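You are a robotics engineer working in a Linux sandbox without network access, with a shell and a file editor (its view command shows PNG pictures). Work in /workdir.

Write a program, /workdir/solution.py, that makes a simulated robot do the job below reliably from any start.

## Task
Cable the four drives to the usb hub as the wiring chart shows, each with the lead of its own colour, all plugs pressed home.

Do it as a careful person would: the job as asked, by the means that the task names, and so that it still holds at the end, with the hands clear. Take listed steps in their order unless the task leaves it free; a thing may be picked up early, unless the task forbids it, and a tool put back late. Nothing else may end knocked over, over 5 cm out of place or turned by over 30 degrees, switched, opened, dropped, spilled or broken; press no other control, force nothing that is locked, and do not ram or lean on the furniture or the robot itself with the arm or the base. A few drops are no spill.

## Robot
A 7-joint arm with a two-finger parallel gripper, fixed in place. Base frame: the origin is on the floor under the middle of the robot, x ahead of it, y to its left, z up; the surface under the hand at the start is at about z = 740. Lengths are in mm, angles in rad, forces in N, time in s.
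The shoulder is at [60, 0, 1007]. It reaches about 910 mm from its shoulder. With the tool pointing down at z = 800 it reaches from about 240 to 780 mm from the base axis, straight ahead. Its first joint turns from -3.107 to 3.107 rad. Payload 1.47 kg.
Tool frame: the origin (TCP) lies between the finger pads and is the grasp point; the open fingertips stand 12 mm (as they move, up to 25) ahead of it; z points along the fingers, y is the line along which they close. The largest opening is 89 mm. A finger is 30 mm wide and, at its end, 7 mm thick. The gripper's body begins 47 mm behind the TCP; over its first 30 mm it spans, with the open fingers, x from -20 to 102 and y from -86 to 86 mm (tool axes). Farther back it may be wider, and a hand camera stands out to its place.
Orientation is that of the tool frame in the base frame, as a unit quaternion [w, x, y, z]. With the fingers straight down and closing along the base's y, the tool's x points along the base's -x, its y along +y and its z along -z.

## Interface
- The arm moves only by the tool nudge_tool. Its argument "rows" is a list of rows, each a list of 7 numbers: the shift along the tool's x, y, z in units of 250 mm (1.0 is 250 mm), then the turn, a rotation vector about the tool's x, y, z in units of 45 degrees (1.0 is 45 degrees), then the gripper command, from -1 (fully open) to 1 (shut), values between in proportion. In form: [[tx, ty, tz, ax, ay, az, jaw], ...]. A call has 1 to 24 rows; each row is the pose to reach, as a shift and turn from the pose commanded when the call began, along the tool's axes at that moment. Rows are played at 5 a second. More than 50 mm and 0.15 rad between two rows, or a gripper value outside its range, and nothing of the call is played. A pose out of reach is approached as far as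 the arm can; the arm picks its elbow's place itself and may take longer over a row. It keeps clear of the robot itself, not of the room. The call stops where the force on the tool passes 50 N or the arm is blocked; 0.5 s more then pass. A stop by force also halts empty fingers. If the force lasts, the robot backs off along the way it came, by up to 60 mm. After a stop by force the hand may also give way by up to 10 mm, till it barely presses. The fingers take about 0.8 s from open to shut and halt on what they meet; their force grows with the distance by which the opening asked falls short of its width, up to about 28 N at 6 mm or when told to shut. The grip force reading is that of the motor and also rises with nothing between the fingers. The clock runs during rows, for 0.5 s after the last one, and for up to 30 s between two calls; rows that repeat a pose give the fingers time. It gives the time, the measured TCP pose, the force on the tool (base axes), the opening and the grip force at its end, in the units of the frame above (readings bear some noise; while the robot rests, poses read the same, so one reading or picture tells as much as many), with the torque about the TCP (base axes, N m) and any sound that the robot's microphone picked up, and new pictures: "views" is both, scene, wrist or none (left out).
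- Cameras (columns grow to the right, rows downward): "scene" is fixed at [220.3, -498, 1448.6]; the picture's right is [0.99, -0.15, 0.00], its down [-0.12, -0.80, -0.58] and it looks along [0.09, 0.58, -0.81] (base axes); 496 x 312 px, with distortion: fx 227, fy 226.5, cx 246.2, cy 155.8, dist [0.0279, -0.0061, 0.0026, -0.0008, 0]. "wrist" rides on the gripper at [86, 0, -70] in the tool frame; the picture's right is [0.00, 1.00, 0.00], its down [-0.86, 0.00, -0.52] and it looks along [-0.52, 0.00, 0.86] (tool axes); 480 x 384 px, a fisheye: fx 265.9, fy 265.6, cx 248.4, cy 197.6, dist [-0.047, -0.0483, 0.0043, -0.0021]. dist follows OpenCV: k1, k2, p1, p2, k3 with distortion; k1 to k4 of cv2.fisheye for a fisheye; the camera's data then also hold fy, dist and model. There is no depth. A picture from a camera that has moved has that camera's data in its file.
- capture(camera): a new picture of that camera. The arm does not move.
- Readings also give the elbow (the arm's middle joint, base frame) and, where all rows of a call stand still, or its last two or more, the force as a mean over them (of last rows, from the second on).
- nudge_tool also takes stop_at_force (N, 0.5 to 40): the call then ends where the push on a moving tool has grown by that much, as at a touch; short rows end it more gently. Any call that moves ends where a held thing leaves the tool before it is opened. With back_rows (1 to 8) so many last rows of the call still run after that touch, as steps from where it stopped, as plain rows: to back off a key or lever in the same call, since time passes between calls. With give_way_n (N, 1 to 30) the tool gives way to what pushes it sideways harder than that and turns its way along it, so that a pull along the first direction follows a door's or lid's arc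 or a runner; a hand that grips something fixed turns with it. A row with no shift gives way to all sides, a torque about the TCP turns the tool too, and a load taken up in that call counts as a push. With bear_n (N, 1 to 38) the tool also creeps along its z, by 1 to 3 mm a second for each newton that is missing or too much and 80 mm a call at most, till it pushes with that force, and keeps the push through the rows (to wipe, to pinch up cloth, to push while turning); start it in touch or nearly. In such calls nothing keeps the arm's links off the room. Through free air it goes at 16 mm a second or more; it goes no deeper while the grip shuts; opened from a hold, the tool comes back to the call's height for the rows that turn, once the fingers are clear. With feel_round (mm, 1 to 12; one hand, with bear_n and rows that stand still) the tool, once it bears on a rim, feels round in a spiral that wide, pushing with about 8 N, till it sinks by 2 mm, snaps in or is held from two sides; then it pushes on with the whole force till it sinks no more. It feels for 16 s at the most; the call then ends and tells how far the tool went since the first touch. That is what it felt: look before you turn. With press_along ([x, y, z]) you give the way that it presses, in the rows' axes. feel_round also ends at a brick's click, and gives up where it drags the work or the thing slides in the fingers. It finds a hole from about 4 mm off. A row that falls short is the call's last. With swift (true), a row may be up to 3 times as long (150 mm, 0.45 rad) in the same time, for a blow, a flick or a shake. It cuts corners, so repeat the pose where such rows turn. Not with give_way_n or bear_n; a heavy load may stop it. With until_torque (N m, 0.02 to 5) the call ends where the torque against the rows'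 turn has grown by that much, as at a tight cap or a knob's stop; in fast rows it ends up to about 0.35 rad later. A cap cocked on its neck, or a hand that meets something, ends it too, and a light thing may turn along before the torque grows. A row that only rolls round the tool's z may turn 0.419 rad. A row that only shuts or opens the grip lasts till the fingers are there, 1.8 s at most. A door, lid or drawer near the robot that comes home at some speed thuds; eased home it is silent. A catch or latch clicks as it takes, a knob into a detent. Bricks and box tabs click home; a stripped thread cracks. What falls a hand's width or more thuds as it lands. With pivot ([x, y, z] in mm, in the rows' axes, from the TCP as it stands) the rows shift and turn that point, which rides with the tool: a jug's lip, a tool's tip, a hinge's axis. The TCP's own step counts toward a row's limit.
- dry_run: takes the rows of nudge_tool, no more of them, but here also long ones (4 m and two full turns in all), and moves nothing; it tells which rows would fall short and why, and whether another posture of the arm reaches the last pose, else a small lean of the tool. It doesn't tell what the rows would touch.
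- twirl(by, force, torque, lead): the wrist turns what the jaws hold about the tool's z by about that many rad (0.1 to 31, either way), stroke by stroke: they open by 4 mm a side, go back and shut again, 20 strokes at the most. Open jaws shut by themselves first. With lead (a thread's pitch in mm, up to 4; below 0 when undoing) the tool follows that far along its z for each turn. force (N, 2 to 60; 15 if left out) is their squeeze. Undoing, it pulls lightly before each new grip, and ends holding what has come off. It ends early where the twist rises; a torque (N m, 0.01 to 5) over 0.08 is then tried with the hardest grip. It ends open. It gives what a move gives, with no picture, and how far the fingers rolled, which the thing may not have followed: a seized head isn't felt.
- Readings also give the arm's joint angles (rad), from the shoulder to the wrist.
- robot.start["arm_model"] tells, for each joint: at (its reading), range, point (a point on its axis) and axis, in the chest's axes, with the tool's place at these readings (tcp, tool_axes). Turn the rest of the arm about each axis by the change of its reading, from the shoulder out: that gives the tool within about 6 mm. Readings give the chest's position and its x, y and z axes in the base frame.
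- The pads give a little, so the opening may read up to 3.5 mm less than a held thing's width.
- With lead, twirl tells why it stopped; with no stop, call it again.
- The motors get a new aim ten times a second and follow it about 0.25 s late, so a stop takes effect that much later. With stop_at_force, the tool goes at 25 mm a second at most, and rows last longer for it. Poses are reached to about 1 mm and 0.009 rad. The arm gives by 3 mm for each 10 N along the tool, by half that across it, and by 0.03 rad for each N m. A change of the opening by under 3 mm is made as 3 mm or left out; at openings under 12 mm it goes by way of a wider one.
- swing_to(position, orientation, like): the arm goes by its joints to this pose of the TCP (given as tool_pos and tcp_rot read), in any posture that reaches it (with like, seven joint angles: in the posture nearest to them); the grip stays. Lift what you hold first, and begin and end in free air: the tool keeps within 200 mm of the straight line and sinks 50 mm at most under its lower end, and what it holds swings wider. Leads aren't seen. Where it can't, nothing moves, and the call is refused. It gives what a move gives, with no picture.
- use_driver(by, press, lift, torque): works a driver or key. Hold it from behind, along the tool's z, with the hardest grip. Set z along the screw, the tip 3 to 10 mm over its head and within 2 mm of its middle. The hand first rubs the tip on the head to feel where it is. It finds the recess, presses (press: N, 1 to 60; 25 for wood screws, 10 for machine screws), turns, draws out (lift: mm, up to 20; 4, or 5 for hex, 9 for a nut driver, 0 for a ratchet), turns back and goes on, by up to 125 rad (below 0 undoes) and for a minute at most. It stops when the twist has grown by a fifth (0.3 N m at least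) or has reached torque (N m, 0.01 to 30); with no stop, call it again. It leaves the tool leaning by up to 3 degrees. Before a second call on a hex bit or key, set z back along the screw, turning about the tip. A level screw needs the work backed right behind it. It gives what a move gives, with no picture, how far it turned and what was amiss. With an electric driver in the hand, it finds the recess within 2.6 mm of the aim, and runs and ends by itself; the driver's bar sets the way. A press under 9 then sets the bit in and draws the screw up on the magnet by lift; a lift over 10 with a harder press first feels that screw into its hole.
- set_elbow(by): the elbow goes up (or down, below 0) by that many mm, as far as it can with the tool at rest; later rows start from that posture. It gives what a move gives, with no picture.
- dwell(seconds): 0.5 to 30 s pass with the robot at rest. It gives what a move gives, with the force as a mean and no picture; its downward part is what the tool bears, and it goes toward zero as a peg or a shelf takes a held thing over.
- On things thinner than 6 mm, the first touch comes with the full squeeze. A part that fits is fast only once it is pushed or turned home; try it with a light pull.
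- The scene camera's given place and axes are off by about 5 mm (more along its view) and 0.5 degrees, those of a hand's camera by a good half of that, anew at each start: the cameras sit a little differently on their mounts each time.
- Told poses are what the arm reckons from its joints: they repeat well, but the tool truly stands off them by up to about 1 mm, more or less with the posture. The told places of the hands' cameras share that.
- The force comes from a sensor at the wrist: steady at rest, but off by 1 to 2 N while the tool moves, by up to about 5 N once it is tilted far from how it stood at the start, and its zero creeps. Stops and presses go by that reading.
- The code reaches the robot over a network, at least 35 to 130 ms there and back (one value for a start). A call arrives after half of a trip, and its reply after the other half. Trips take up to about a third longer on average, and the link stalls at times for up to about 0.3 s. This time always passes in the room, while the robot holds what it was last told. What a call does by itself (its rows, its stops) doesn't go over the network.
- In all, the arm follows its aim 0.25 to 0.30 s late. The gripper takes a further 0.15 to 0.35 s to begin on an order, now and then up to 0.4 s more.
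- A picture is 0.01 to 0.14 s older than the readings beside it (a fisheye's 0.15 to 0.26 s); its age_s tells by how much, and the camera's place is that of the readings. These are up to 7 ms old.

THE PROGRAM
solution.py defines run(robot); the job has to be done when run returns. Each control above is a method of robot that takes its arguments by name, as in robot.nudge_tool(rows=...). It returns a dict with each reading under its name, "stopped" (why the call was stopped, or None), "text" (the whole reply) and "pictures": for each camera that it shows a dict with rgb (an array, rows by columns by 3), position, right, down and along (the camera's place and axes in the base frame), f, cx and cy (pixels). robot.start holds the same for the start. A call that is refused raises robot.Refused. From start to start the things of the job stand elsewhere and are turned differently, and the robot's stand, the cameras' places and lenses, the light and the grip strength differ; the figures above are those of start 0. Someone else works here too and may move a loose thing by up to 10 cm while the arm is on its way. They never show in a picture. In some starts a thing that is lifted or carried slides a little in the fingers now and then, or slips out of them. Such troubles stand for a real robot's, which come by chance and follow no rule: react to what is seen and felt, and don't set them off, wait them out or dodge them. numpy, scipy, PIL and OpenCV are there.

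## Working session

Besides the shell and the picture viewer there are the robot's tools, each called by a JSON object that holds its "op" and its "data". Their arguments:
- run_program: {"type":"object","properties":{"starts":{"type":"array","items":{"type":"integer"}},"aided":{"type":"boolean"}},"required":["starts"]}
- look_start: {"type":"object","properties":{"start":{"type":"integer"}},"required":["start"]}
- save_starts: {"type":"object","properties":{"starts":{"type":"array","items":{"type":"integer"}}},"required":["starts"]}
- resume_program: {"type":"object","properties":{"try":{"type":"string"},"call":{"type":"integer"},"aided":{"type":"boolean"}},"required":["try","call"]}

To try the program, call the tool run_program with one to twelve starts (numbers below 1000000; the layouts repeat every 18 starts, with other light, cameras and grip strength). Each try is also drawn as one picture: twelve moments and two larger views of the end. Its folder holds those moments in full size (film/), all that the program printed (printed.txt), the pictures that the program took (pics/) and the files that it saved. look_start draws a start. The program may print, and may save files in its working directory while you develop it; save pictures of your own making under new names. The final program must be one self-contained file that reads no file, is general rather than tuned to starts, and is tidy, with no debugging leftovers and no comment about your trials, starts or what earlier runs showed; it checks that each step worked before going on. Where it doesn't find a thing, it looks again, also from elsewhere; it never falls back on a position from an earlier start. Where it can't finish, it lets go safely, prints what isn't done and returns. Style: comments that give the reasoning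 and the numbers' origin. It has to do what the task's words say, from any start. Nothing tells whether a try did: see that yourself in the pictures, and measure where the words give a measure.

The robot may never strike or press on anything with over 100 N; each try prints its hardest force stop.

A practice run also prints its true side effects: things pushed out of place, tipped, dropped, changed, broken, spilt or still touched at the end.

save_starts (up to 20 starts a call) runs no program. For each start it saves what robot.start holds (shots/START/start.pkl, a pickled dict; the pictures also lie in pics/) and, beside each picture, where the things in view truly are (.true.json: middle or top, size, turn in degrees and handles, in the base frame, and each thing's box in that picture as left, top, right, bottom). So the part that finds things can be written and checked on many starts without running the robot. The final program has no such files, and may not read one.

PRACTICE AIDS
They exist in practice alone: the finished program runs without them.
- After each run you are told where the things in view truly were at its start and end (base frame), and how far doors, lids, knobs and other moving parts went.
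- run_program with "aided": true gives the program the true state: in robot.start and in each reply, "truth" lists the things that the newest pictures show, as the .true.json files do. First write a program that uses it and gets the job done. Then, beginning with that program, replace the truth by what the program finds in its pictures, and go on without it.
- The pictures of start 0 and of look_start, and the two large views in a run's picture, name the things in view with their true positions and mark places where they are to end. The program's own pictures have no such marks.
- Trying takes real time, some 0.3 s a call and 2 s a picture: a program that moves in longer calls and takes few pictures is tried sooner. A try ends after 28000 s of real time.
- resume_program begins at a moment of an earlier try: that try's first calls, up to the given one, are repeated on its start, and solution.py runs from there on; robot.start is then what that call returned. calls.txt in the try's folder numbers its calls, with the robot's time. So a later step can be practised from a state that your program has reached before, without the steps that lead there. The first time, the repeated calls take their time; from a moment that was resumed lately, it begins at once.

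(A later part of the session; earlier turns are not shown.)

```bash
cd /workdir && cat src/d_arm.py
```

```text
# ---------------------------------------------------------------- the arm

class Kinematics:
    """The told arm model, for many postures at once. It chooses postures and foresees the way
    between them; the robot's own, finer model then meets the poses."""

    def __init__(self, start):
        model = start["arm_model"]
        chest = Pose(start["chest position"], np.transpose(start["chest axes"]))
        self.rest, self.range = np.array(model["at"]), np.array(model["range"])
        self.points, self.axes = chest.at(model["point"]), unit(model["axis"]) @ chest.R.T
        self.tool = chest @ Pose(model["tcp"], np.transpose(model["tool_axes"]))
        self.shoulder = self.points[0]
        self.crosses = [np.cross(np.eye(3), axis) for axis in self.axes]

    def forward(self, q):
        """TCP, tool axes, joint points and joint axes for each row of joint angles."""
        R, shift = np.tile(np.eye(3), (len(q), 1, 1)), np.zeros((len(q), 3))
        points, axes = [], []
        for point, axis, cross, angle in zip(self.points, self.axes, self.crosses, (q - self.rest).T):
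            points.append(R @ point + shift)
            axes.append(R @ axis)
            angle = angle[:, None, None]
            R = R @ (np.eye(3) + np.sin(angle) * cross + (1 - np.cos(angle)) * (cross @ cross))
            shift = points[-1] - R @ point
        return R @ self.tool.p + shift, R @ self.tool.R, np.stack(points, 1), np.stack(axes, 1)

    def solve(self, p, R, q, rounds=45):
        """Damped least squares from q. The spare joint keeps the elbow up, the wrist unflipped
        and all joints off their ends. Gives the postures and whether each is good."""
        q = np.array(q, float)
        for i in range(rounds):
            now_p, now_R, points, axes = self.forward(q)
            error = np.hstack([(p - now_p) / 300, Rotation.from_matrix(R @ now_R.transpose(0, 2, 1)).as_rotvec()])
            Jt = np.concatenate([np.cross(axes, now_p[:, None] - points) / 300, axes], axis=2)
            J = Jt.transpose(0, 2, 1)
            wish = 0.8 * (np.clip(q, self.range[:, 0] + 0.45, self.range[:, 1] - 0.45) - q)
            wish = (wish - q * [0, 0, 0.12, 0, 0.08, 0, 0]) * (i < rounds - 8)
            rest = error[..., None] - J @ wish[..., None]
            step = wish + (Jt @ np.linalg.solve(J @ Jt + 2e-3 * np.eye(6), rest))[..., 0]
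            q += step * np.minimum(1, 0.35 / (np.abs(step).max(axis=1, keepdims=True) + 1e-9))
        inside = ((q > self.range[:, 0] + 0.15) & (q < self.range[:, 1] - 0.15)).all(axis=1)
        # The elbow must be neither stretched nor folded up.
        return q, inside & (np.linalg.norm(error, axis=1) < 0.005) & (q[:, 3] > 0.75) & (q[:, 3] < 2.95)

    def postures(self, poses):
        """The best posture for each pose and how awkward it is (inf where there is none)."""
        p, R = np.array([pose.p for pose in poses]), np.array([pose.R for pose in poses])
        bearing = np.arctan2(*(p - self.shoulder).T[1::-1])
        roll = wrap(bearing - np.arctan2(R[:, 0, 1], -R[:, 1, 1]))
        seeds = np.tile([0, 0.1, 0, 2.0, 0, 0.9, 0], (len(p), 1))
        seeds[:, 0], seeds[:, 6] = bearing, roll
        # With the camera toward the robot the last joint is near one end or the other: try both.
        twice = np.flatnonzero(np.abs(roll) > 2.4)
        other = seeds[twice]
        other[:, 6] -= 2 * np.pi * np.sign(other[:, 6])
        which = np.r_[np.arange(len(p)), twice]
        q, good = self.solve(p[which], R[which], np.vstack([seeds, other]))
        tight = np.abs(np.clip(q, self.range[:, 0] + 0.45, self.range[:, 1] - 0.45) - q).sum(axis=1)
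        elbow = np.abs(np.clip(q[:, 3], 1.2, 2.5) - q[:, 3])
        cost = np.where(good, 0.5 * q[:, 2] ** 2 + 0.3 * q[:, 4] ** 2 + 4 * tight + 3 * elbow, np.inf)
        for k, i in enumerate(twice, len(p)):
            if cost[k] < cost[i]:
                q[i], cost[i] = q[k], cost[k]
        return q[:len(p)], cost[:len(p)]

    def stations(self, start, end, slack, depth=3):
        """(pose, posture) pairs after `start` up to `end`, so close together that going by the
        joints keeps the TCP within `slack` of the straight line."""
        between, middle = (start[1] + end[1])[None] / 2, (start[0].p + end[0].p) / 2
        p, R, _, _ = self.forward(between)
        if depth == 0 or np.linalg.norm((p[0] - middle) * [1, 1, 1.5]) < slack:
            return [end]
        q, good = self.solve(middle[None], R, between, rounds=8)
        if not good[0]:
            return [end]
        halt = (Pose(middle, R[0]), q[0])
        return self.stations(start, halt, slack, depth - 1) + self.stations(halt, end, slack, depth - 1)


class Arm:
    """The robot's controls in base-frame terms, with its newest readings. Rows count from the
    pose last commanded, `aim`, which under load lies well beyond the measured `pose`."""

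    def __init__(self, robot):
        self.robot = robot
        self.jaw = -1.0
        self.snapped = self.popped = False          # a plug was heard to go home, to come out
        self._read(robot.start, None)

    def _read(self, reply, aim):
        w, *xyz = reply["tcp_rot"]
        self.pose = Pose(reply["tool_pos"], Rotation.from_quat([*xyz, w]).as_matrix())
        self.aim = self.pose if aim is None or reply["stopped"] else aim
        self.joints = np.array(reply["joint angles"])
        self.force = np.array(reply["force"])
        self.gap = reply["finger_gap"]
        heard = str(reply.get("heard"))
        self.snapped |= "snap" in heard or "click" in heard
        self.popped |= "pop" in heard
        return reply["stopped"]

    def _call(self, control, aim, **arguments):
        try:
            return self._read(control(**arguments), aim)
        except self.robot.Refused as refusal:
            raise Trouble(f"the robot refused a move: {refusal}") from None

    def follow(self, poses, **options):
        """One row for each pose; gives why the call was stopped, or None."""
        steps = [self.aim.inverse() @ pose for pose in poses]
        rows = [np.r_[step.p / 250, Rotation.from_matrix(step.R).as_rotvec() / (np.pi / 4), self.jaw].tolist()
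                for step in steps]
        return self._call(self.robot.nudge_tool, poses[-1], rows=rows, **options)

    def move(self, goal, step=20.0, **options):
        """A straight move in rows of `step` mm."""
        shift, twist = goal.p - self.aim.p, Rotation.from_matrix(goal.R @ self.aim.R.T).as_rotvec()
        count = int(np.clip(np.ceil(max(np.linalg.norm(shift) / step, np.linalg.norm(twist) / 0.11)), 1, 24))
        return self.follow([Pose(self.aim.p + share * shift, turn(share * twist) @ self.aim.R)
                            for share in np.arange(1, count + 1) / count], **options)

    def shift(self, by, step=20.0, **options):
        return self.move(self.aim.shifted(by), step, **options)

    def reach(self, goal):
        """A short move, with a correction where the joints' friction leaves the tool off the goal."""
        self.move(goal, step=8)
        for _ in range(2):
            if np.linalg.norm(self.pose.p - goal.p) > 0.5:
                self.shift(0.5 * (goal.p - self.pose.p))

    def touch(self, by, step=1.2):
        """Creep till something is felt; gives whether it was."""
        return bool(self.shift(by, step, stop_at_force=2))

    def push(self, force, free, line, floor):
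        """Push down in steps, up to `force` over the reading `free` till a snap is heard or the
        height `floor` is reached. The arm gives sideways too, so each step steers the tool back
        under the point `line`."""
        for _ in range(14):
            missing = force - (self.force - free)[2]
            if self.snapped or missing < 1.5 or self.pose.p[2] < floor:
                break
            if self.shift([*np.clip(0.6 * (line - self.pose.p)[:2], -1, 1), -min(4.5, GIVE * missing)], step=1.5):
                break

    def ease(self):
        """Stop pushing."""
        self.move(self.pose, step=8)

    def swing(self, goal, posture):
        x, y, z, w = Rotation.from_matrix(goal.R).as_quat().tolist()
        return self._call(self.robot.swing_to, goal, position=goal.p.tolist(), orientation=[w, x, y, z], like=posture.tolist())

    def grip(self, gap):
        self.jaw = float(np.clip(1 - 2 * gap / FULL_GAP, -1, 1))
        return self.follow([self.aim] * 2)
```

```bash
cd /workdir && cat src/c_bench.py
```

```text
# ---------------------------------------------------------------- what is on the table

def calibrate(views, rows):
    """Fit the camera's mount and the two rows of ports to views from several sides. Gives these
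    and the median miss in pixels."""
    sightings = [(view, name, np.array(sight_marks(view, row, PORTS, 12))) for view in views for name, row in rows.items()]
    sightings = [(view, name, seen[:, 0], view.project(seen[:, 1])) for view, name, seen in sightings if len(seen)]
    if len(sightings) < 6:
        raise Trouble("too few ports were seen to calibrate the camera")

    def rows_of(x):
        return {name: Pose.flat(row.p + [*x[6 + 3 * k:8 + 3 * k], 0], heading_of(row.x) + x[8 + 3 * k] / 100)
                for k, (name, row) in enumerate(rows.items())}

    def misses(x):
        now = rows_of(x)
        for view in views:
            view.remount(x[:6])
        gaps = [view.project(now[name].at(places)) - pixels for view, name, places, pixels in sightings]
        return np.r_[np.concatenate(gaps).ravel(), x[:6] / [10, 10, 10, 20, 20, 20]]    # told: a few mm, mrad

    fit = least_squares(misses, np.zeros(12), loss="soft_l1", f_scale=0.5)
    return fit.x[:6], rows_of(fit.x), float(np.median(np.abs(misses(fit.x)[:-6])))


def blobs(view, colour, radius):
    """Rays to the middles of the colour's patches that a disc of `radius` pixels fits in."""
    mask = view.paint[..., colour] > 0.5
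    if view.alike is not None:
        mask &= ~view.alike[..., colour]
    core = cv2.distanceTransform(mask.astype(np.uint8), cv2.DIST_L2, 5) >= radius
    _, _, _, middles = cv2.connectedComponentsWithStats(cv2.dilate(core.astype(np.uint8), np.ones((3, 3))))
    return view.rays(middles[1:])


def crossings(views, colour, radius, miss):
    """Places where rays to the colour's patches in two views pass within `miss` of each other."""
    found = []
    for (a, rays_a), (b, rays_b) in itertools.combinations([(v.pose.p, blobs(v, colour, radius(v))) for v in views], 2):
        for u, v in itertools.product(rays_a, rays_b):
            s, t = np.linalg.lstsq(np.column_stack([u, -v]), b - a, rcond=None)[0]
            apart = np.linalg.norm(a + s * u - b - t * v)
            if apart < miss and min(s, t) > 60:
                found.append((apart, (a + s * u + b + t * v) / 2))
    return [place for _, place in sorted(found, key=lambda f: f[0])]


def read_chart(views, bank):
    """The chart's box, and for each colour the index of its hub port. Each colour's line runs from
    a square (the drive) down to a tab, which stands over the number of its port."""
    tabs, squares = [], []
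    for colour in range(4):
        marks = [p for p in crossings(views, colour, lambda view: 3.3, 4)
                 if bank.local(p)[1] > 140 and abs(bank.local(p)[0]) < 280 and bank.local(p)[2] > -55]
        if len(marks) < 2:
            raise Trouble(f"the chart's {COLOURS[colour]} line was not seen")
        tabs.append(min(marks, key=lambda p: p[2]))
        squares.append(max(marks, key=lambda p: p[2]))
    tabs, squares = np.array(tabs), np.array(squares)
    across = np.linalg.svd((tabs - tabs.mean(axis=0)) * [1, 1, 0])[2][0]
    across *= np.sign(across @ bank.x)
    normal = unit(np.cross(across, np.median(squares, axis=0) - np.median(tabs, axis=0)))
    sheet = Pose(tabs.mean(axis=0), np.column_stack([across, np.cross(normal, across), normal]))
    digits = [digit_picture(d, 36, 2.0, 20, 24) for d in (1, 2, 3, 4)]      # 36 mm high, 31 under the tabs
    likeness = np.array([[max(cv2.matchTemplate(view.flatten(view.grey, Pose(tab - 31 * sheet.y, sheet.R), 30, 34, 2.0),
                                                digit, cv2.TM_CCOEFF_NORMED).max() for view in views)
                          for digit in digits] for tab in tabs])
    ports = max(itertools.permutations(range(4)), key=lambda order: likeness[range(4), order].sum())
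    if likeness[range(4), ports].min() < 0.4 or np.ptp(tabs[:, 2]) > 25:
        raise Trouble("the chart's numbers could not be read")
    DBG('chart', likeness.round(2).tolist(), sheet.p, sheet.y)
    return Box((-240, -85, -10), (180, 245, 0), sheet), list(ports)         # the board, from the tabs' middle


def outline_distance(view, plug, pixels):
    """How far (in pixels) each pixel lies outside the outline of the plug's coloured parts: its
    body, and its neck, which tapers into the first, still straight piece of cable."""
    spots = view.project(plug.at(np.vstack([PLUG_BODY.corners(), PLUG_TAIL + [NECK, 0, 0], PLUG_TAIL - [NECK, 0, 0]])))
    hull = spots[cv2.convexHull(spots[:8].astype(np.float32), returnPoints=False)[:, 0]]
    outward = unit(np.roll(hull, -1, axis=0) - hull)[:, ::-1] * [1, -1]
    to_body = (outward @ pixels.T - (outward * hull).sum(axis=1, keepdims=True)).max(axis=0)
    a, along = spots[8], spots[9] - spots[8]
    share = np.clip((pixels - a) @ along / (along @ along + 1e-9), 0, 1)
    radius = np.interp(share, [0, 0.6], [3.2, CABLE_RADIUS]) / view.pixel_size(plug.at(PLUG_TAIL))
    return np.minimum(to_body, np.hypot(*(pixels - a - np.outer(share, along)).T) - radius)


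@dataclasses.dataclass(order=True)
class Match:
    """A plug's pose, with its mean overlap in the views that show it. The greater is the better."""
    overlap: float
    views: int
    plug: Pose = dataclasses.field(compare=False)


class PlugFit:
    """Matches a plug's outline to the paint round one place in several views."""

    def __init__(self, views, colour, place):
        self.windows = []
        for view in views:
            size = view.pixel_size(place)
            offsets = ticks(30 / size, max(1, int(1.2 / size)))
            pixels = np.rint(view.project(place)) + np.stack(np.meshgrid(offsets, offsets), axis=-1).reshape(-1, 2)
            pixels = pixels[((pixels >= 0) & (pixels < view.grey.shape[::-1])).all(axis=1)]
            column, row = pixels.astype(int).T
            paint = view.paint[row, column, colour]
            covered = (paint < 0.5) & np.delete(view.cable[row, column], colour, axis=1).any(axis=1)
            telling = ((view.depth[row, column] > np.linalg.norm(place - view.pose.p))
                       & ~view.alike[row, column, colour] & ~covered)
            if telling.sum() > 0.15 * len(offsets) ** 2:
                self.windows.append((view, pixels[telling], paint[telling]))

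    def _outside(self, plug, bloat):
        return [outline_distance(view, plug, pixels) - bloat for view, pixels, _ in self.windows]

    @staticmethod
    def _drawn(outside):
        return np.clip(0.5 - outside / 2.5, 0, 1)

    def overlaps(self, plug, bloat=0.0):
        """Shared area over joint area, for each view that has either. Paint that lies over 5 mm
        off is taken for the lead's own cable."""
        shares = []
        for outside, (view, _, paint) in zip(self._outside(plug, bloat), self.windows):
            drawn, paint = self._drawn(outside), paint * (outside < 5 / view.pixel_size(plug.p))
            joint = np.maximum(drawn, paint).sum()
            if joint > 60:
                shares.append(np.minimum(drawn, paint).sum() / joint)
        return shares or [0.0]

    def score(self, plug):
        return np.mean(self.overlaps(plug))

    def nearest(self, plug):
        """The pose, or one shifted and turned on the level where the plug has plainly moved."""
        if self.score(plug) > 0.6:
            return plug
        middle, turned = plug.at(PLUG_MIDDLE), [turn(UP * angle) @ plug.R for angle in ticks(0.6, 0.3)]
        return max((Pose(middle + [x, y, 0] - R @ PLUG_MIDDLE, R) for x in ticks(15, 5) for y in ticks(15, 5) for R in turned),
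                   key=self.score)

    def refine(self, plug, shifts, turns, ground=None):
        """The best Match from shifting along and turning about the given base directions, with the
        plug resting on the height `ground` if that is given. The last unknown is the blur's
        bloating of the paint."""
        middle = plug.at(PLUG_MIDDLE)
        shifts, turns = np.reshape(shifts, (-1, 3)), np.reshape(turns, (-1, 3))

        def moved(x):
            R = turn(x[len(shifts):-1] @ turns / 15) @ plug.R
            return Pose(middle + x[:len(shifts)] @ shifts - R @ PLUG_MIDDLE, R)

        def misses(x):
            gaps = [self._drawn(outside) - paint for outside, (_, _, paint) in zip(self._outside(moved(x), x[-1]), self.windows)]
            floating = 0 if ground is None else lowest(moved(x)) - ground
            return np.concatenate([*gaps, 0.1 * x[:-1], [1.5 * x[-1], 6 * floating]])

        x = least_squares(misses, np.zeros(len(shifts) + len(turns) + 1), max_nfev=15, ftol=2e-3, x_scale=3.0).x
        overlaps = self.overlaps(moved(x), np.clip(x[-1], -1.5, 1.5))
        return Match(np.mean(overlaps), len(overlaps), moved(x))


def tail_to_cable(views, colour, plug):
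    """The plug, turned round if the cable leaves at its other end."""
    def cable_behind(pose):
        points = pose.at([(-x, 0, 0) for x in np.arange(PLUG_LENGTH - 4, PLUG_LENGTH + 14, 2)])
        sights = [view.lookup(points) for view in views]
        return (sum((view.cable[row, column, colour] & seen).sum() for view, (row, column, seen) in zip(views, sights))
                / (1 + sum(seen.sum() for _, _, seen in sights)))

    return max(plug, Pose(plug.at(2 * PLUG_MIDDLE), plug.R * [-1, -1, 1]), key=cable_behind)


def lowest(plug):
    return plug.at(PLUG_CORNERS)[:, 2].min()


def plug_at(middle, heading, dip=0.0, roll=0.0):
    R = Rotation.from_euler("ZYX", [heading, dip, roll]).as_matrix()
    return Pose(middle - R @ PLUG_MIDDLE, R)


def standing(port, way=1):
    """A plug with its tip on a port's mouth; `way` (1 or -1) says which way round."""
    return Pose(port.p, np.column_stack([-UP, way * port.y, way * port.x]))


class Bench:
    """What is known of the table and the things on it."""

    def __init__(self, rows):
        self.rows = rows                            # "hub", "bank": the pose of its row of ports
        self.table = rows["hub"].p[2] - HUB_SIZE[2]
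        self.port_of = {}                           # "hub", "bank": for each colour its port's index
        self.prints = {}                            # "hub", "bank": its marks other than the ports
        self.chart = None
        self.seated = set()                         # (colour, row name)
        self.cables = [np.zeros((0, 3)) for _ in COLOURS]
        self.plugs = [[] for _ in COLOURS]          # the loose ones

    @property
    def site(self):
        """Axes on the table under the hub's ports: x to the right, y away from the robot."""
        hub, bank = self.rows["hub"], self.rows["bank"]
        return Pose.flat([*hub.p[:2], self.table], heading_of(hub.x + bank.x))

    def port(self, colour, name):
        return port_pose(self.rows[name], self.port_of[name][colour])

    def open_ports(self, colour):
        return [name for name in self.rows if (colour, name) not in self.seated]

    def fixed_end(self, colour):
        """The lead's plug that is home, if it has one."""
        return next((standing(self.port(c, name)).shifted(-UP * SHELL) for c, name in self.seated if c == colour), None)

    def other_cables(self, colour):
        return np.vstack(self.cables[:colour] + self.cables[colour + 1:])

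    def drive(self, index):
        w, d, h = DRIVE_SIZE
        return Box((-w / 2, BANK_MIDDLE - d / 2, -h), (w / 2, BANK_MIDDLE + d / 2, 0), port_pose(self.rows["bank"], index))

    def housings(self):
        (w, d, h), (rack_w, rack_d, rack_h) = HUB_SIZE, RACK_SIZE
        return [Box((-w / 2, HUB_MIDDLE - d / 2, -h), (w / 2, HUB_MIDDLE + d / 2, 0), self.rows["hub"]),
                Box((-rack_w / 2, BANK_MIDDLE - rack_d / 2, -DRIVE_SIZE[2]),
                    (rack_w / 2, BANK_MIDDLE + rack_d / 2, rack_h - DRIVE_SIZE[2]), self.rows["bank"])]

    def solids(self):
        half = np.array([PLUG_THICK, PLUG_WIDTH]) / 2
        plugs = [Box((*-half, 0), (*half, BODY + NECK), self.port(*seat)) for seat in self.seated]
        return self.housings() + [self.drive(i) for i in range(4)] + plugs + ([self.chart] if self.chart else [])

    def room(self, points):
        """Distance from each point to the nearest solid thing (the table aside), or to the ends of
        the stretch of table that the outlooks cover."""
        return np.min([490 - np.abs(self.site.local(points)[..., 0])] + [box.distance(points) for box in self.solids()], axis=0)

    def ground(self, point):
        """Height of the surface under a point."""
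        tops = [box.pose.p[2] for box in [self.housings()[0]] + [self.drive(i) for i in range(4)]
                if box.distance(np.array([*point[:2], box.pose.p[2] - 5])) < 0]
        return max([self.table] + tops)

    def read_drives(self, view):
        """Which drive has which colour."""
        shares = np.array([view.flatten(view.paint, self.drive(i).pose.shifted(self.rows["bank"].y * 20), 6, 10, 1.0)
                           .mean(axis=(0, 1)) for i in range(4)])
        self.port_of["bank"] = shares.argmax(axis=0).tolist()
        if sorted(self.port_of["bank"]) != [0, 1, 2, 3]:
            raise Trouble("the drives' colours could not be told apart")

    def shade(self, view, tool, gap):
        """Note in the view how far each pixel sees (depth), and where a drive or the chart has the
        colour of a lead (alike)."""
        height, width = view.grey.shape
        grid = np.stack(np.meshgrid(np.arange(0.5, width, 2), np.arange(0.5, height, 2)), axis=-1)
        rays = view.rays(grid.reshape(-1, 2))

        def reach(boxes, grown):
            ranges = np.min([box.range_from(view.pose.p, rays, grown) for box in boxes], axis=0)
            return np.minimum(ranges, 1e4).astype(np.float32)

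        def whole(values):
            return cv2.resize(values.reshape(grid.shape[:2]), (width, height), interpolation=cv2.INTER_NEAREST)

        hand = [Box((-20, -60, -100), (20, 60, -47), tool)]
        for side, (thick, end) in itertools.product((-1, 1), ((7.5, FINGER_TIP), (12, 4), (22, -16), (45, -28))):
            inner, outer = sorted((side * gap / 2, side * (gap / 2 + thick)))
            hand.append(Box((-FINGER_HALF, inner, -50), (FINGER_HALF, outer, end), tool))
        drives = [reach([self.drive(i)], 2.5) for i in self.port_of["bank"]]
        chart = reach([self.chart], 0)
        depth = np.min([reach(hand, 1) - 8, reach(self.housings(), 1), chart, *drives], axis=0) + 8
        view.depth = whole(depth * (rays @ view.pose.z > np.cos(0.98)))
        view.alike = np.stack([whole(np.minimum(drive, chart)) < 1e3 for drive in drives], axis=-1)

    def note_prints(self, views):
        self.prints = {name: [print_mark(views, row, x, *PRINT[name]) for x in PORT_X] for name, row in self.rows.items()}

    def update(self, views, popped):
        """Note where everything is now. `popped` says that a plug was heard to leave a port."""
        for name in self.rows:
            self.follow_row(views, name)
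        self.seated = {seat for seat in self.seated if self.shown_empty(views, *seat) < (2 if popped else 3)}
        self.cables = [self.trace_cable(views, colour) for colour in range(4)]
        self.plugs = [self.find_plugs(views, colour) for colour in range(4)]

    def shown_empty(self, views, colour, name):
        """How many of the views show that no plug is in a port: on the hub there is no paint where it
        would stand; on a drive, which has the same paint, the bare mouth is seen."""
        def paint(view, pose):
            return view.flatten(view.paint, pose, 1, 2, 1.0).max(axis=2)

        port = self.port(colour, name)
        if name == "hub":
            body = port.shifted(UP * 0.75 * BODY)
            return sum(view.lookup(body.p)[2] and paint(view, body).max() < 0.3 for view in views)
        return sum(port_map(view, port, 2).max() > 0.55 and paint(view, port).min() < 0.6 for view in views)

    def follow_row(self, views, name):
        """Find a row again by its marks, searching widely if it has been moved."""
        marks = self.prints[name] + [PORTS[i] for c, i in enumerate(self.port_of[name]) if (c, name) not in self.seated]

        def fitted(row):
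            """The count of sightings that agree, and the pose that they agree on."""
            def moved(x):
                return Pose.flat(row.p + [x[0], x[1], 0], heading_of(row.x) + x[2] / 100)

            def misses(x):
                return np.r_[np.ravel(moved(x).at(seen[:, 0]) - seen[:, 1]), 0.1 * x]

            seen = np.reshape([entry for view in views for entry in sight_marks(view, row, marks, 10)], (-1, 2, 3))
            best = moved(least_squares(misses, np.zeros(3), loss="soft_l1", f_scale=0.5).x)
            return np.sum(np.linalg.norm(best.at(seen[:, 0]) - seen[:, 1], axis=1) < 1.5), best

        count, row = fitted(self.rows[name])
        if count < 2 * len(views):
            finder = find_hub if name == "hub" else find_bank
            for view in views:
                _, found = finder(view, self.rows[name], 130, range(-30, 31, 3))
                count, row = max((count, row), fitted(find_marks(view, found, marks, 15, range(-6, 7))[1]), key=lambda f: f[0])
            DBG('  searched', name, self.rows[name].local(row.p), count)
        DBG2('  row', name, count)
        if count >= 4:
            self.rows[name] = row

    def trace_cable(self, views, colour):
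        """Points of a lead. Each of its pixels is tried at all heights; a height holds where no
        other view sees bare ground there and at least one sees the lead too."""
        heights = self.table + np.arange(CABLE_RADIUS, 250, 2.5)
        masks = [view.cable[..., colour] & ~view.alike[..., colour] & (view.depth > 140) for view in views]
        anything = [cv2.dilate(view.cable.any(axis=2).astype(np.uint8), np.ones((3, 3))) > 0 for view in views]
        found = [np.zeros((0, 3))]
        for view, mask in zip(views, masks):
            inward = cv2.distanceTransform(mask.astype(np.uint8), cv2.DIST_L2, 3)
            spine = np.argwhere((inward > 1.2) & (inward >= cv2.dilate(inward, np.ones((3, 3)))))
            rays = view.rays(spine[::1 + len(spine) // 400, ::-1])
            rays = rays[rays[:, 2] < -0.3]
            ranges = (heights - view.pose.p[2]) / rays[:, 2:]
            points = view.pose.p + rays[:, None] * ranges[..., None]
            votes = np.where(ranges > 60, 0, -9)
            for other, own, any_colour in zip(views, masks, anything):
                if other is not view:
                    row, column, seen = other.lookup(points)
                    votes += seen * (own[row, column] - 9 * ~any_colour[row, column])
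            best = (votes == votes.max(axis=1, keepdims=True)) & (votes > 0)
            first, last = best.argmax(axis=1), len(heights) - 1 - best[:, ::-1].argmax(axis=1)
            lying = best[:, 0] | best[:, 1]
            sure = best.any(axis=1) & (lying | (last - first <= 8))
            found.append(points[np.arange(len(rays)), np.where(lying, 0, (first + last) // 2)][sure])
        points = np.vstack(found)
        return points[cKDTree(points).query_ball_point(points, 6.0, return_length=True) >= 6]    # no stray specks

    def resting(self, plug):
        return lowest(plug) < self.ground(plug.p) + 1

    def settle(self, fit, plug):
        """Refine a plug's pose. The pictures' depth is unsure and they hardly show a roll, so the
        plug is taken as resting squarely on the ground, and further as lying flat, unless that fits
        them clearly worse."""
        free = fit.refine(plug, np.eye(3), np.eye(3))
        ground = self.ground(free.plug.p)
        if lowest(free.plug) > ground + 12:
            return free
        middle, heading, dip = free.plug.at(PLUG_MIDDLE), heading_of(free.plug.x), np.arcsin(-free.plug.x[2])
        simple = max(fit.refine(plug_at(middle, heading, dip, roll), np.eye(3), [UP, level(heading + np.pi / 2)], ground)
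                     for roll in (0, np.pi / 2))
        if simple.plug.x[2] > -0.15:
            flat = fit.refine(plug_at([*middle[:2], ground + PLUG_THICK / 2], heading), np.eye(3)[:2], UP)
            simple = flat if flat.overlap > simple.overlap - 0.05 else simple
        return simple if simple.overlap > free.overlap - 0.07 or lowest(free.plug) < ground - 1 else free

    def find_plugs(self, views, colour):
        """The loose plugs of one colour that the views show, the surest first."""
        def radius(view):                           # wider than the cable, thinner than a plug
            return 3.0 * view.focal[0] / (1.15 * (view.pose.p[2] - self.table))

        places = crossings(views, colour, radius, 7)
        for view in views:
            places += [view.pose.p + ray * (self.table + 5 - view.pose.p[2]) / ray[2]
                       for ray in blobs(view, colour, radius(view)) if ray[2] < -0.3]
        taken = [self.port(c, name).p + UP * z for c, name in self.seated if c == colour for z in (10, 28)]
        tried, found = list(taken), []
        for place in places:
            x, y, z = self.site.local(place)
            if abs(x) > 420 or not -250 < y < 420 or z < -60 or any(np.linalg.norm(place - p) < 14 for p in tried):
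                continue
            fit = PlugFit(views, colour, place)
            starts = [max((plug_at(place, heading, dip, roll) for heading in np.radians(range(0, 360, 30))), key=fit.score)
                      for dip, roll in ((0, 0), (0, 1.5), (0.6, 0), (1.2, 0))]
            if max(map(fit.score, starts)) < 0.4:
                continue
            match = max(fit.refine(start, np.eye(3), np.eye(3)) for start in (starts[0], max(starts[1:], key=fit.score)))
            if match.overlap > 0.5:
                match = self.settle(fit, tail_to_cable(views, colour, match.plug))
            tried.append(place)
            fresh = all(np.linalg.norm(match.plug.at(PLUG_MIDDLE) - p) > 14 for p in taken)
            if fresh and match.views >= (2 if self.resting(match.plug) else 3) and match.overlap > 0.64:
                found.append((match.overlap + 0.05 * match.views, match.plug))
                taken.append(match.plug.at(PLUG_MIDDLE))
            DBG2('  plug?', COLOURS[colour], self.site.local(place), round(match.overlap, 2), match.views)
        return [plug for _, plug in sorted(found, key=lambda f: -f[0])]
```

```bash
cd /workdir && ls; ls dev; cat dev/build.sh; cat dev/devtail.py; cat dev/sum.sh dev/show.sh; ls tries | tail -12 2>/dev/null
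```

```text
__pycache__
dev
lay.py
pics
runs
shots
solution.py
src
src_v1
start0
v
base0.py
build.sh
crop.py
devtail.py
e1.py
e2.py
e3.py
e4.py
e5.py
e6.py
e7.py
e8.py
e9.py
ed.py
ev.py
fake.py
forces.py
lib.py
mos.py
pics.py
pk.py
push.py
resume.py
rt.py
rt2.py
s1.py
seatz.py
show.sh
sum.sh
sv.py
t1.py
t10.py
t11.py
t12.py
t13.py
t14.py
t2.py
t3.py
t4.py
t5.py
t6.py
t7.py
t8.py
t9.py
t_dip.py
t_hub.py
t_roll.py
x.py
x1.py
#!/bin/bash
# dev/build.sh [extra.py]: dev build with logging;  dev/build.sh final: clean build
cd /workdir
if [ "$1" = final ]; then cat src/*.py | grep -v 'DBG' > solution.py; else cat src/*.py $1 dev/devtail.py > solution.py; fi
python3 -m py_compile solution.py && wc -l solution.py


# ---- dev only
import pickle, time, traceback
np.set_printoptions(precision=1, suppress=True, linewidth=200, legacy='1.25') if np.__version__[0]=='2' else np.set_printoptions(precision=1, suppress=True, linewidth=200)
LOG = []; STATES = []; TRUTH = []
def DBG(*a): print(f'[{SPY.n}]', *a, file=OUT, flush=True)
def DBG2(*a): pass
def DBG_SHOT(): SPY.capture(camera='wrist')
def DBG_PLUG(plug, c, back=1):
    T = [t for n, r in LOG[-back:] for t in r.get('truth') or [] if t['name'] == COLOURS[c] + ' usb plug']; m = plug.at([-22, 0, 0])
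    s = f"dip{np.degrees(np.arcsin(-plug.x[2])):.0f} roll{np.degrees(np.arcsin(plug.y[2])):.0f}"
    if not T: return s
    t = min(T, key=lambda t: np.linalg.norm(t['centre'] - m))
    return f"err{(m - t['centre']) @ plug.R} tdip{90 - t['tilt']} " + s
def DBG_HELD(near, c):
    T = [t for t in SPY.capture(camera='wrist').get('truth') or [] if t['name'] == COLOURS[c] + ' usb plug']
    if not T: return ''
    t = min(T, key=lambda t: np.linalg.norm(t['centre'] - near.p)); return f"true{near.local(t['centre']) + [22,0,0]} tilt{t['tilt']} yaw{(t['yaw']-np.degrees(heading_of(near.y))+90)%180-90:.0f}"
def DBG_SURVEY(job, views):
    b = job.bench; STATES.append((SPY.n, len(LOG), job.mount, {k: (r.p, r.R) for k, r in b.rows.items()}, (b.chart.pose.p, b.chart.pose.R), set(b.seated), b.port_of))
    DBG('SURVEY t', SPY.last['clock'], 'hub', b.rows['hub'].at([0, HUB_MIDDLE, 0]), round(np.degrees(heading_of(b.rows['hub'].x)), 1), 'bank', b.rows['bank'].at([0, BANK_MIDDLE, 0]), sorted(COLOURS[c][0] + n[0] for c, n in b.seated))
    for c in range(4):
        if b.plugs[c]: DBG('   ', COLOURS[c][0], ' | '.join(f"{b.site.local(p.at(PLUG_MIDDLE)).round()} h{np.degrees(heading_of(p.x @ b.site.R)):.0f} {DBG_PLUG(p, c, 6)}" for p in b.plugs[c]))
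class Spy:
    def __init__(s, robot): s.r = robot; s.start = robot.start; s.Refused = robot.Refused; s.last = robot.start; s.n = 0
    def __getattr__(s, name):
        def call(**kw):
            r = getattr(s.r, name)(**kw); s.n += 1
            if 'tool_pos' in r: s.last = r
            if name == 'capture':
                LOG.append((str(s.n), dict(r, **{k: s.last[k] for k in ('tool_pos', 'tcp_rot', 'finger_gap', 'joint angles')})))
            else:
                TRACE.write(f"{s.n} {name[:5]} t={r.get('clock')} p={r.get('tool_pos')} F={r.get('force')} T={r.get('ft_torque')} gap={r.get('finger_gap')} q={np.round(r.get('joint angles',0),1).tolist()} {r.get('heard') or ''} {(r['stopped'] or '')[:70]}\n"); TRACE.flush()
            return r
        return call
_run = run
def run(robot):
    global SPY, TRACE, OUT
    pickle.dump(dict(robot.start), open('start.pkl', 'wb')); TRACE = open('trace.txt', 'w'); OUT = open('dbg.txt', 'w'); SPY = Spy(robot); t = time.time()
    try: _run(SPY)
    except Exception: DBG(traceback.format_exc()); print('CRASH')
    finally:
        pickle.dump(LOG, open('log.pkl', 'wb')); pickle.dump(STATES, open('states.pkl', 'wb')); TRACE.close(); print('real', round(time.time() - t), 'cpu', round(time.process_time()))
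#!/bin/bash
# one line per step
G="DO|TROUBLE|Error|searched|REFUSED|SURVEY|withdrawn|peck|FETCH" W=200 /workdir/dev/show.sh "$@" | python3 -c "
import sys,re
n=0;old=set()
for l in sys.stdin:
    l=l.strip()
    if 'peck' in l: n+=1; continue
    if n: print(f' p{n}',end=''); n=0
    if l.startswith('=='): print('\n'+l,end=''); old=set()
    elif 'SURVEY' in l:
        s=set(re.findall(r\"'(\w\w)'\",l)); print(''.join(' +'+x for x in s-old)+''.join(' LOST-'+x for x in old-s),end=''); old=s
    elif ' DO ' in l: w=l.split(); print('\n'+w[0],w[2][0]+w[3][0],w[4],w[5] if w[5]!='direct' else '',w[-1],end='')
    else: print(' |',re.sub(r'TROUBLE |the | as on a plug|stopped in row.*|where it had been','',l)[:90],end='')
print()"
#!/bin/bash
# show.sh RUN [from] [to] : condensed log
for f in /workdir/runs/$1*/dbg.txt; do echo "== $(basename $(dirname $f))"; awk -v a=${2:-0} -v b=${3:-99999} '{n=substr($1,2)+0} (n>=a && n<=b) || $1 !~ /^\[/' $f | grep -vE "^\[[0-9]+\]     [rgyb] | route |chart " | grep -E "${G:-.}" | sed -E 's/ +/ /g; s/\[ /[/g' | cut -c1-${W:-150}; donels: cannot access 'tries': No such file or directory
```

View /workdir/start0/pics/000_scene.png

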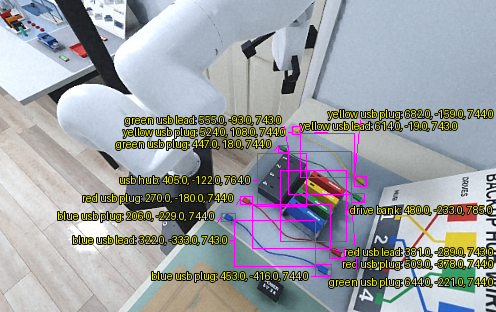

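```bash
cd /workdir && dev/sum.sh 022 | cut -c1-170 | head -200; ls runs | tail -12
```

```text
== 022_start0
[64] bb N58/4a0  -1 p1 +bb
[125] bh N45/4a0  1 p1 +bh
[175] yb N58/4a0  1 p3 +yb
[250] yh N38/20a0  -1 p1 +yh
[296] gh B0/4a0 stage 0
[339] gh N52/4a0  1 p1 +gh
[416] rh B0/4a0 stage 0
[475] rb N58/4a0  -1 p3 +rb
[571] rF - fetch 0 | [571] FETCH red 7.9 [49.9 103.3 174.2] [-134.3 105.8 144. ] | [578] lead could not be lifted
[596] gF - fetch 0 | [596] FETCH green 8.2 [-16.8 -100.6 55.6] [195.4 1.7 102. ]
[628] gb B-20/4a0 stage 0
[678] gb B40/7a3  1 | [697] fingers are 0 mm apart, not 9 mm
[723] gb B30/7b3 stage 0 | [742] fingers are 4 mm apart, not 9 mm
[764] rF - fetch 0 | [764] FETCH red 7.4 [54.4 107.8 186. ] [-140.9 105.4 144. ] | [770] lead could not be lifted
[791] gF - fetch 0 | [791] FETCH green 2.6 [192.7 98.5 26.7] [234.2 1.7 102. ]
[823] gb B15/7b3 stage 1 | [851] withdrawn: held down [0. 3.2 -2.2] [190.7 128.4 169.7] | [854] withdrawn: held down [-0.4 3.3 -0.9] [191.1 149. 134.7] | [873] searched h
[873] gb B0/4a0 stage 0
[932] gb B0/4a0 stage 0 | [942] hand met something
[965] rh N58/4a0  -1 | [988] fingers are 3 mm apart, not 6 mm
[1009] rF - fetch 0 | [1009] FETCH red 6.7 [27.3 90.8 195.8] [-157.4 108.1 144. ] | [1016] lead could not be lifted
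[1037] gF - fetch 0 | [1037] FETCH green 3.4 [149.7 126.7 47.1] [201. 7.8 102. ]
[1070] gb N22/15a0  1 | [1085] fingers are 5 mm apart, not 6 mm
== 022_start1
[65] bb N58/4a0  -1 p1 +bb
[124] bh N45/4a0  1 p1 +bh
[185] yb N52/4a0  1 p1 +yb
[249] yh N38/20a0  -1 p9 +yh
[380] rh N0/4b0  1 p1 +rh
[442] rb B15/7a3 stage 1 | [483] searched hub [-0.1 0.1 0. ] 10
[483] rb N58/4a3  -1 | [502] fingers are 0 mm apart, not 6 mm
[527] rb B50/7a3  -1 p5 +rb
[622] gb B0/4a0 stage 0
[666] gb N52/4a0  -1 p1 +gb
[727] gF - fetch 0 | [727] green lead cannot be taken
[746] gF - fetch 0 | [746] green lead cannot be taken
[761] gF - fetch 0 | [761] green lead cannot be taken
[779] gF - fetch 0 | [779] green lead cannot be taken | [796] searched bank [1. -0.5 0. ] 6
[796] gF - fetch 0 | [796] green lead cannot be taken
[811] gF - fetch 0 | [811] green lead cannot be taken
[828] gF - fetch 0 | [828] green lead cannot be taken
[845] gF - fetch 0 | [845] green lead cannot be taken
[862] gF - fetch 0 | [862] green lead cannot be taken
[877] gF - fetch 0 | [877] green lead cannot be taken
[895] gF - fetch 0 | [895] green lead cannot be taken
[911] gF - fetch 0 | [911] green lead cannot be taken
== 022_start10
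[62] bb N58/4a0  -1 p1 +bb
[118] bh N45/21a0  1 p1 +bh
[176] yb N58/4a0  1 p1 +yb
[237] yh N38/20a0  -1 p1 +yh
[290] rh B0/4a0 stage 0
[334] rb N58/4a0  -1 p1 | [375] withdrawn: held down [-0.5 -3.1 -2.8] [-96.2 104. 216.6] | [378] withdrawn: held down [-0.8 0.3 -0.9] [-40. 110.8 188.8] | [381] withdrawn
[418] rh N58/4a3  -1 p9 | [532] red plug did not go home
[554] gb B-20/4a0 stage 0
[597] gb N58/4a0  -1 p1 +gb
[653] gh N22/15a0  1 p1 +gh
[709] rF - fetch 0 | [709] FETCH red 6.9 [59.9 145.5 132. ] [-178. 100.4 144. ]
[737] rh N38/20a0  -1 | [756] fingers are 3 mm apart, not 6 mm
[777] rh N45/4a0  -1 | [793] fingers are 0 mm apart, not 6 mm
[815] rh N45/4a0  -1 | [834] fingers are 0 mm apart, not 6 mm
[855] rh N48/8a0  -1 | [879] fingers are 3 mm apart, not 6 mm
[902] rh N30/18b0  1 p2 | [953] fingers are 4 mm apart, not 6 mm fingers are 4 mm apart, not 6 mm
[975] rh N52/4a0  -1 | [995] fingers are 0 mm apart, not 6 mm
[1020] rF - fetch 0 | [1020] FETCH red 3.0 [-158.8 136.3 42.8] [-266. 100.1 144. ]
[1053] rh N60/24a0  1 | [1072] fingers are 3 mm apart, not 6 mm
[1097] rh N58/4a1  1 p9 | [1207] red plug did not go home
[1228] rh N60/24a1  1 p1 | [1282] searched hub [-2. -8.7 0. ] 14 +rh
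== 022_start11
[64] bb N52/4a0  -1 p1 +bb
[128] bh N22/15a0  -1 p1 +bh
[186] yb N52/4a0  -1 p1 +yb
[239] yh N30/18a0  -1 p1 +yh
[292] gh N0/4b0  1 p3 +gh
[367] gb N68/8a0  -1 p9 | [482] green plug did not go home
[504] gb N58/4a0  -1 | [513] hand met something
[535] gb B-20/4a0 stage 0 | [589] searched hub [4.1 6.1 0. ] 13
[589] gb B-40/4a0 stage 0 | [607] fingers are 9 mm apart, not 16 mm
[629] gb B0/4a0 stage 0 | [639] hand met something
[661] gb B-40/4b0 stage 0 | [679] fingers are 18 mm apart, not 16 mm
[703] rh B15/4a0 stage 0
[749] gb N52/4a0  -1 | [770] fingers are 3 mm apart, not 6 mm
[793] gF - fetch 0 | [793] FETCH green 2.8 [146.5 154.9 51.6] [236.1 1.1 102. ]
[824] rb N52/4a0  -1 p1 | [881] searched hub [-0.1 0.7 0. ] 5 +rb
[881] rh B15/4a0 stage 0
[928] rh N48/8a0  -1 p1 | [981] searched hub [-0.5 0.3 0. ] 11 +rh
[998] gb B-20/7a3 stage 1 | [1014] hand met something
[1036] gF - fetch 0 | [1036] FETCH green 90.1 [-31.4 31.4 99.1] [162.5 1.1 102. ] | [1045] something held hand back | [1066] searched hub [48.6 -10.9 0. ] 13 | [1066] sea
[1066] rF - fetch 0 | [1066] FETCH red 4.7 [-76.6 -15.2 123.4] [-212.5 85.7 144. ]
[1111] rh B15/4a0 stage 0 | [1131] fingers are 9 mm apart, not 16 mm
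[1153] rh B0/7a3 stage 1 | [1171] a move ended early (held thing left tool; commanded pose is now measured one)
== 022_start16
[64] bb N58/4a0  -1 p2 +bb
[133] bh N38/20a0  1 p1 +bh
[189] yb N52/4a0  1 p1 +yb
[250] yh N45/21a0  -1 p1 +yh
[305] gh N0/4b0  1 p1 +gh
[367] gb N45/21a0  -1 p1 +gb
[424] rh B0/4a0 stage 0
[467] rb N58/4a0  -1 p1 +rb
[525] rh B50/4a0 stage 0 | [536] hand met something
[557] rF - fetch 0 | [557] FETCH red 4.2 [65.3 141.7 127.6] [-221.9 109.9 144. ]
[588] rh N38/20a0  -1 p9 | [688] red plug did not go home
[711] rh B0/4a0 stage 0
[754] rh B0/4a0 stage 0
[794] rh B0/4a0 stage 0 | [811] fingers are 18 mm apart, not 16 mm
[834] rh B15/4a0 stage 0
[880] rh B15/4a0 stage 0
[923] rh N22/15b0  -1 | [948] fingers are 17 mm apart, not 6 mm
[972] rF - fetch 0 | [972] FETCH red 1.8 [-219.6 64.7 25.5] [-285.6 109.6 144. ]
[1007] rh N45/4a0  -1 | [1027] lead could not be lifted
[1053] rh N45/21a0  -1 p1 +rh
== 022_start4
[73] bb N58/4a0  -1 p1 +bb
[138] bh N38/20a0  1 p1 +bh
[192] yb N45/4a0  1 p3 +yb
[277] yh N38/20a0  -1 p1 +yh
[333] gb B30/4b0 stage 0
[379] gb N58/4a0  -1 p1 +gb
[441] gh N0/4b0  1 p1 +gh
[501] rb B15/4b0 stage 0
[550] rb N0/4b0  -1 p1 +rb
[609] rF - fetch 0 | [609] FETCH red 5.1 [49.7 148. 162.4] [-193.9 103.8 144. ]
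[641] rh N48/8a0  -1 | [662] fingers are 3 mm apart, not 6 mm
[686] rh B0/4a0 stage 0
[730] rh B0/4b0 stage 0
[778] rh N45/4a0  -1 p1 +rh
== 022_start5
[65] bb N58/4a0  -1 p1 +bb
[125] bh N58/4a0  1 | [143] fingers are 0 mm apart, not 6 mm
[164] bh N0/4b0  -1 p1 +bh
[223] yb N45/4a0  1 p1 +yb
[286] yh N30/18a0  -1 p1 +yh
[340] rb N0/4b0  -1 p1 +rb
[403] rh N58/4a0  1 p9 | [513] red plug did not go home
[534] rh N52/4a0  1 p7 | [623] fingers are 0 mm apart, not 6 mm
[648] rh N45/21a0  -1 | [667] fingers are 3 mm apart, not 6 mm
[688] gb B0/4a0 stage 0
[734] gb N58/4a0  -1 p1 +gb
[801] rh N58/4a2  -1 p9 | [915] red plug did not go home
[936] rh N52/4a2  -1 p3 | [987] fingers are 0 mm apart, not 6 mm
[1008] rF - fetch 0 | [1008] FETCH red 6.4 [10.7 27.5 161.6] [-160.7 111.9 144. ] | [1014] lead could not be lifted | [1037] searched bank [-0.1 -0.2 0. ] 12
[1037] gF - fetch 0 | [1037] FETCH green 7.0 [74.8 217.9 89.8] [153.5 115.3 144. ] | [1044] lead could not be lifted
[1067] rF - fetch 0 | [1067] FETCH red 5.7 [12.7 34.5 167.7] [-161.9 111.6 144. ] | [1073] lead could not be lifted
[1096] gF - fetch 0 | [1096] green lead cannot be taken
[1116] rF - fetch 0 | [1116] FETCH red 5.7 [22.8 21.8 163.1] [-167.8 111.8 144. ] | [1122] lead could not be lifted
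[1142] gF - fetch 0 | [1142] FETCH green 6.6 [64.2 177.9 147. ] [106.3 115.1 144. ] | [1149] lead could not be lifted
[1173] rF - fetch 0 | [1173] FETCH red 5.9 [22.4 29. 169.2] [-162.8 111.6 144. ] | [1179] lead could not be lifted
[1201] gF - fetch 0 | [1201] green lead cannot be taken
[1221] rF - fetch 0 | [1221] FETCH red 6.9 [23.7 26.1 167.7] [-166. 111.6 144. ] | [1228] lead could not be lifted
== 022_start6
[61] bb N58/4a0  -1 p1 +bb
[119] bh N45/21a0  1 p1 +bh
[170] yb N52/4a0  1 p1 +yb
[232] yh N45/21a0  -1 | [257] fingers are 3 mm apart, not 6 mm fingers are 3 mm apart, not 6 mm
[281] yh N38/20a0  -1 p9 | [384] yellow plug did not go home
[407] yh N60/24a0  -1 p9 | [521] yellow plug did not go home
[543] yh N22/15a3  -1 p1 +yh
[600] gb B0/4a0 stage 0
[642] gb N58/4a0  -1 p1 +gb
[699] gF - fetch 0 | [699] FETCH green 7.0 [-24.8 219.1 95.3] [174.5 107.1 144. ]
[727] gh N0/4b0  1 p9 | [842] green plug did not go home
[864] gh N15/12a0  1 p1 +gh
[918] rb B0/4a0 stage 0
[963] rh N58/4a0  -1 p1 | [1007] withdrawn: held down [0.5 0.1 -1.5] [-38.4 1.2 185.9] | [1024] searched hub [-2.6 5.6 0. ] 16 +rh
[1024] rb N68/8a3  1 p1 +rb
== 022_start7
[71] bb N0/4a0  1 p1 +bb
[130] bh N0/4b0  -1 p1 +bh
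[193] yb N52/4a0  1 p1 +yb
[256] yh N30/18a0  -1 p1 +yh
[309] rh N58/4a0  -1 p1 +rh
[366] rb N22/15a0  -1 p1 +rb
[424] gb B15/4b0 stage 0 | [437] green plug was not  seen
[458] gb B15/4b0 stage 0 | [474] green plug was not  seen
[495] gb B15/4b0 stage 0 | [511] green plug was not  seen
[531] gF - fetch 0 | [531] green lead cannot be taken
[554] gb B15/4b0 stage 0 | [570] green plug was not  seen
[591] gh N0/4b0  1 | [599] something held hand back | [621] searched hub [-38.1 -19.7 0. ] 16
[621] gF - fetch 0 | [621] green lead cannot be taken
[643] gF - fetch 0 | [643] FETCH green 3.6 [-99.9 87.4 25.5] [-215. 90. 70.]
[675] gh N45/4a0  1 p1 +gh
[734] gb B30/4a0 stage 0 | [753] green plug was not  seen
[776] gb B50/4a0 stage 0 | [794] fingers are 17 mm apart, not 16 mm | [817] searched hub [0.1 -0.3 0. ] 11
[817] gb N58/4a0  -1 p9 | [922] green plug did not go home
[948] gb N68/8a2  1 p9 | [1100] green plug did not go home
[1124] gF - fetch 0 | [1124] FETCH green 44.8 [29. 58.1 167.2] [149.2 -4.4 102. ] | [1132] lead could not be lifted | [1137] withdrawn: held down [0.2 0.5 -4.5] [29.1 57.
[1159] gb N45/21a1  -1 | [1168] green plug was not  seen
[1193] rb N45/21b0  -1 | [1201] hand met something
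== 022_start9
[64] bb N58/4a0  -1 p1 +bb
[120] bh N15/12b0  -1 p1 +bh
[176] yb N52/4a0  1 p3 +yb
[253] yh N22/15a0  -1 p9 | [365] yellow plug did not go home
[390] yh N30/18a0  -1 p1 +yh
[440] gh N0/4b0  1 p1 +gh
[500] gb N58/8a0  -1 p1 +gb
[549] rb N0/4b0  -1 p5 | [625] withdrawn: held down [-1.5 -2.6 -0.2] [-58.5 104.2 153.7] +rb
[648] rh B30/7b3 stage -1
021_start7
021_start8
022_start0
022_start1
022_start10
022_start11
022_start16
022_start4
022_start5
022_start6
022_start7
022_start9
```

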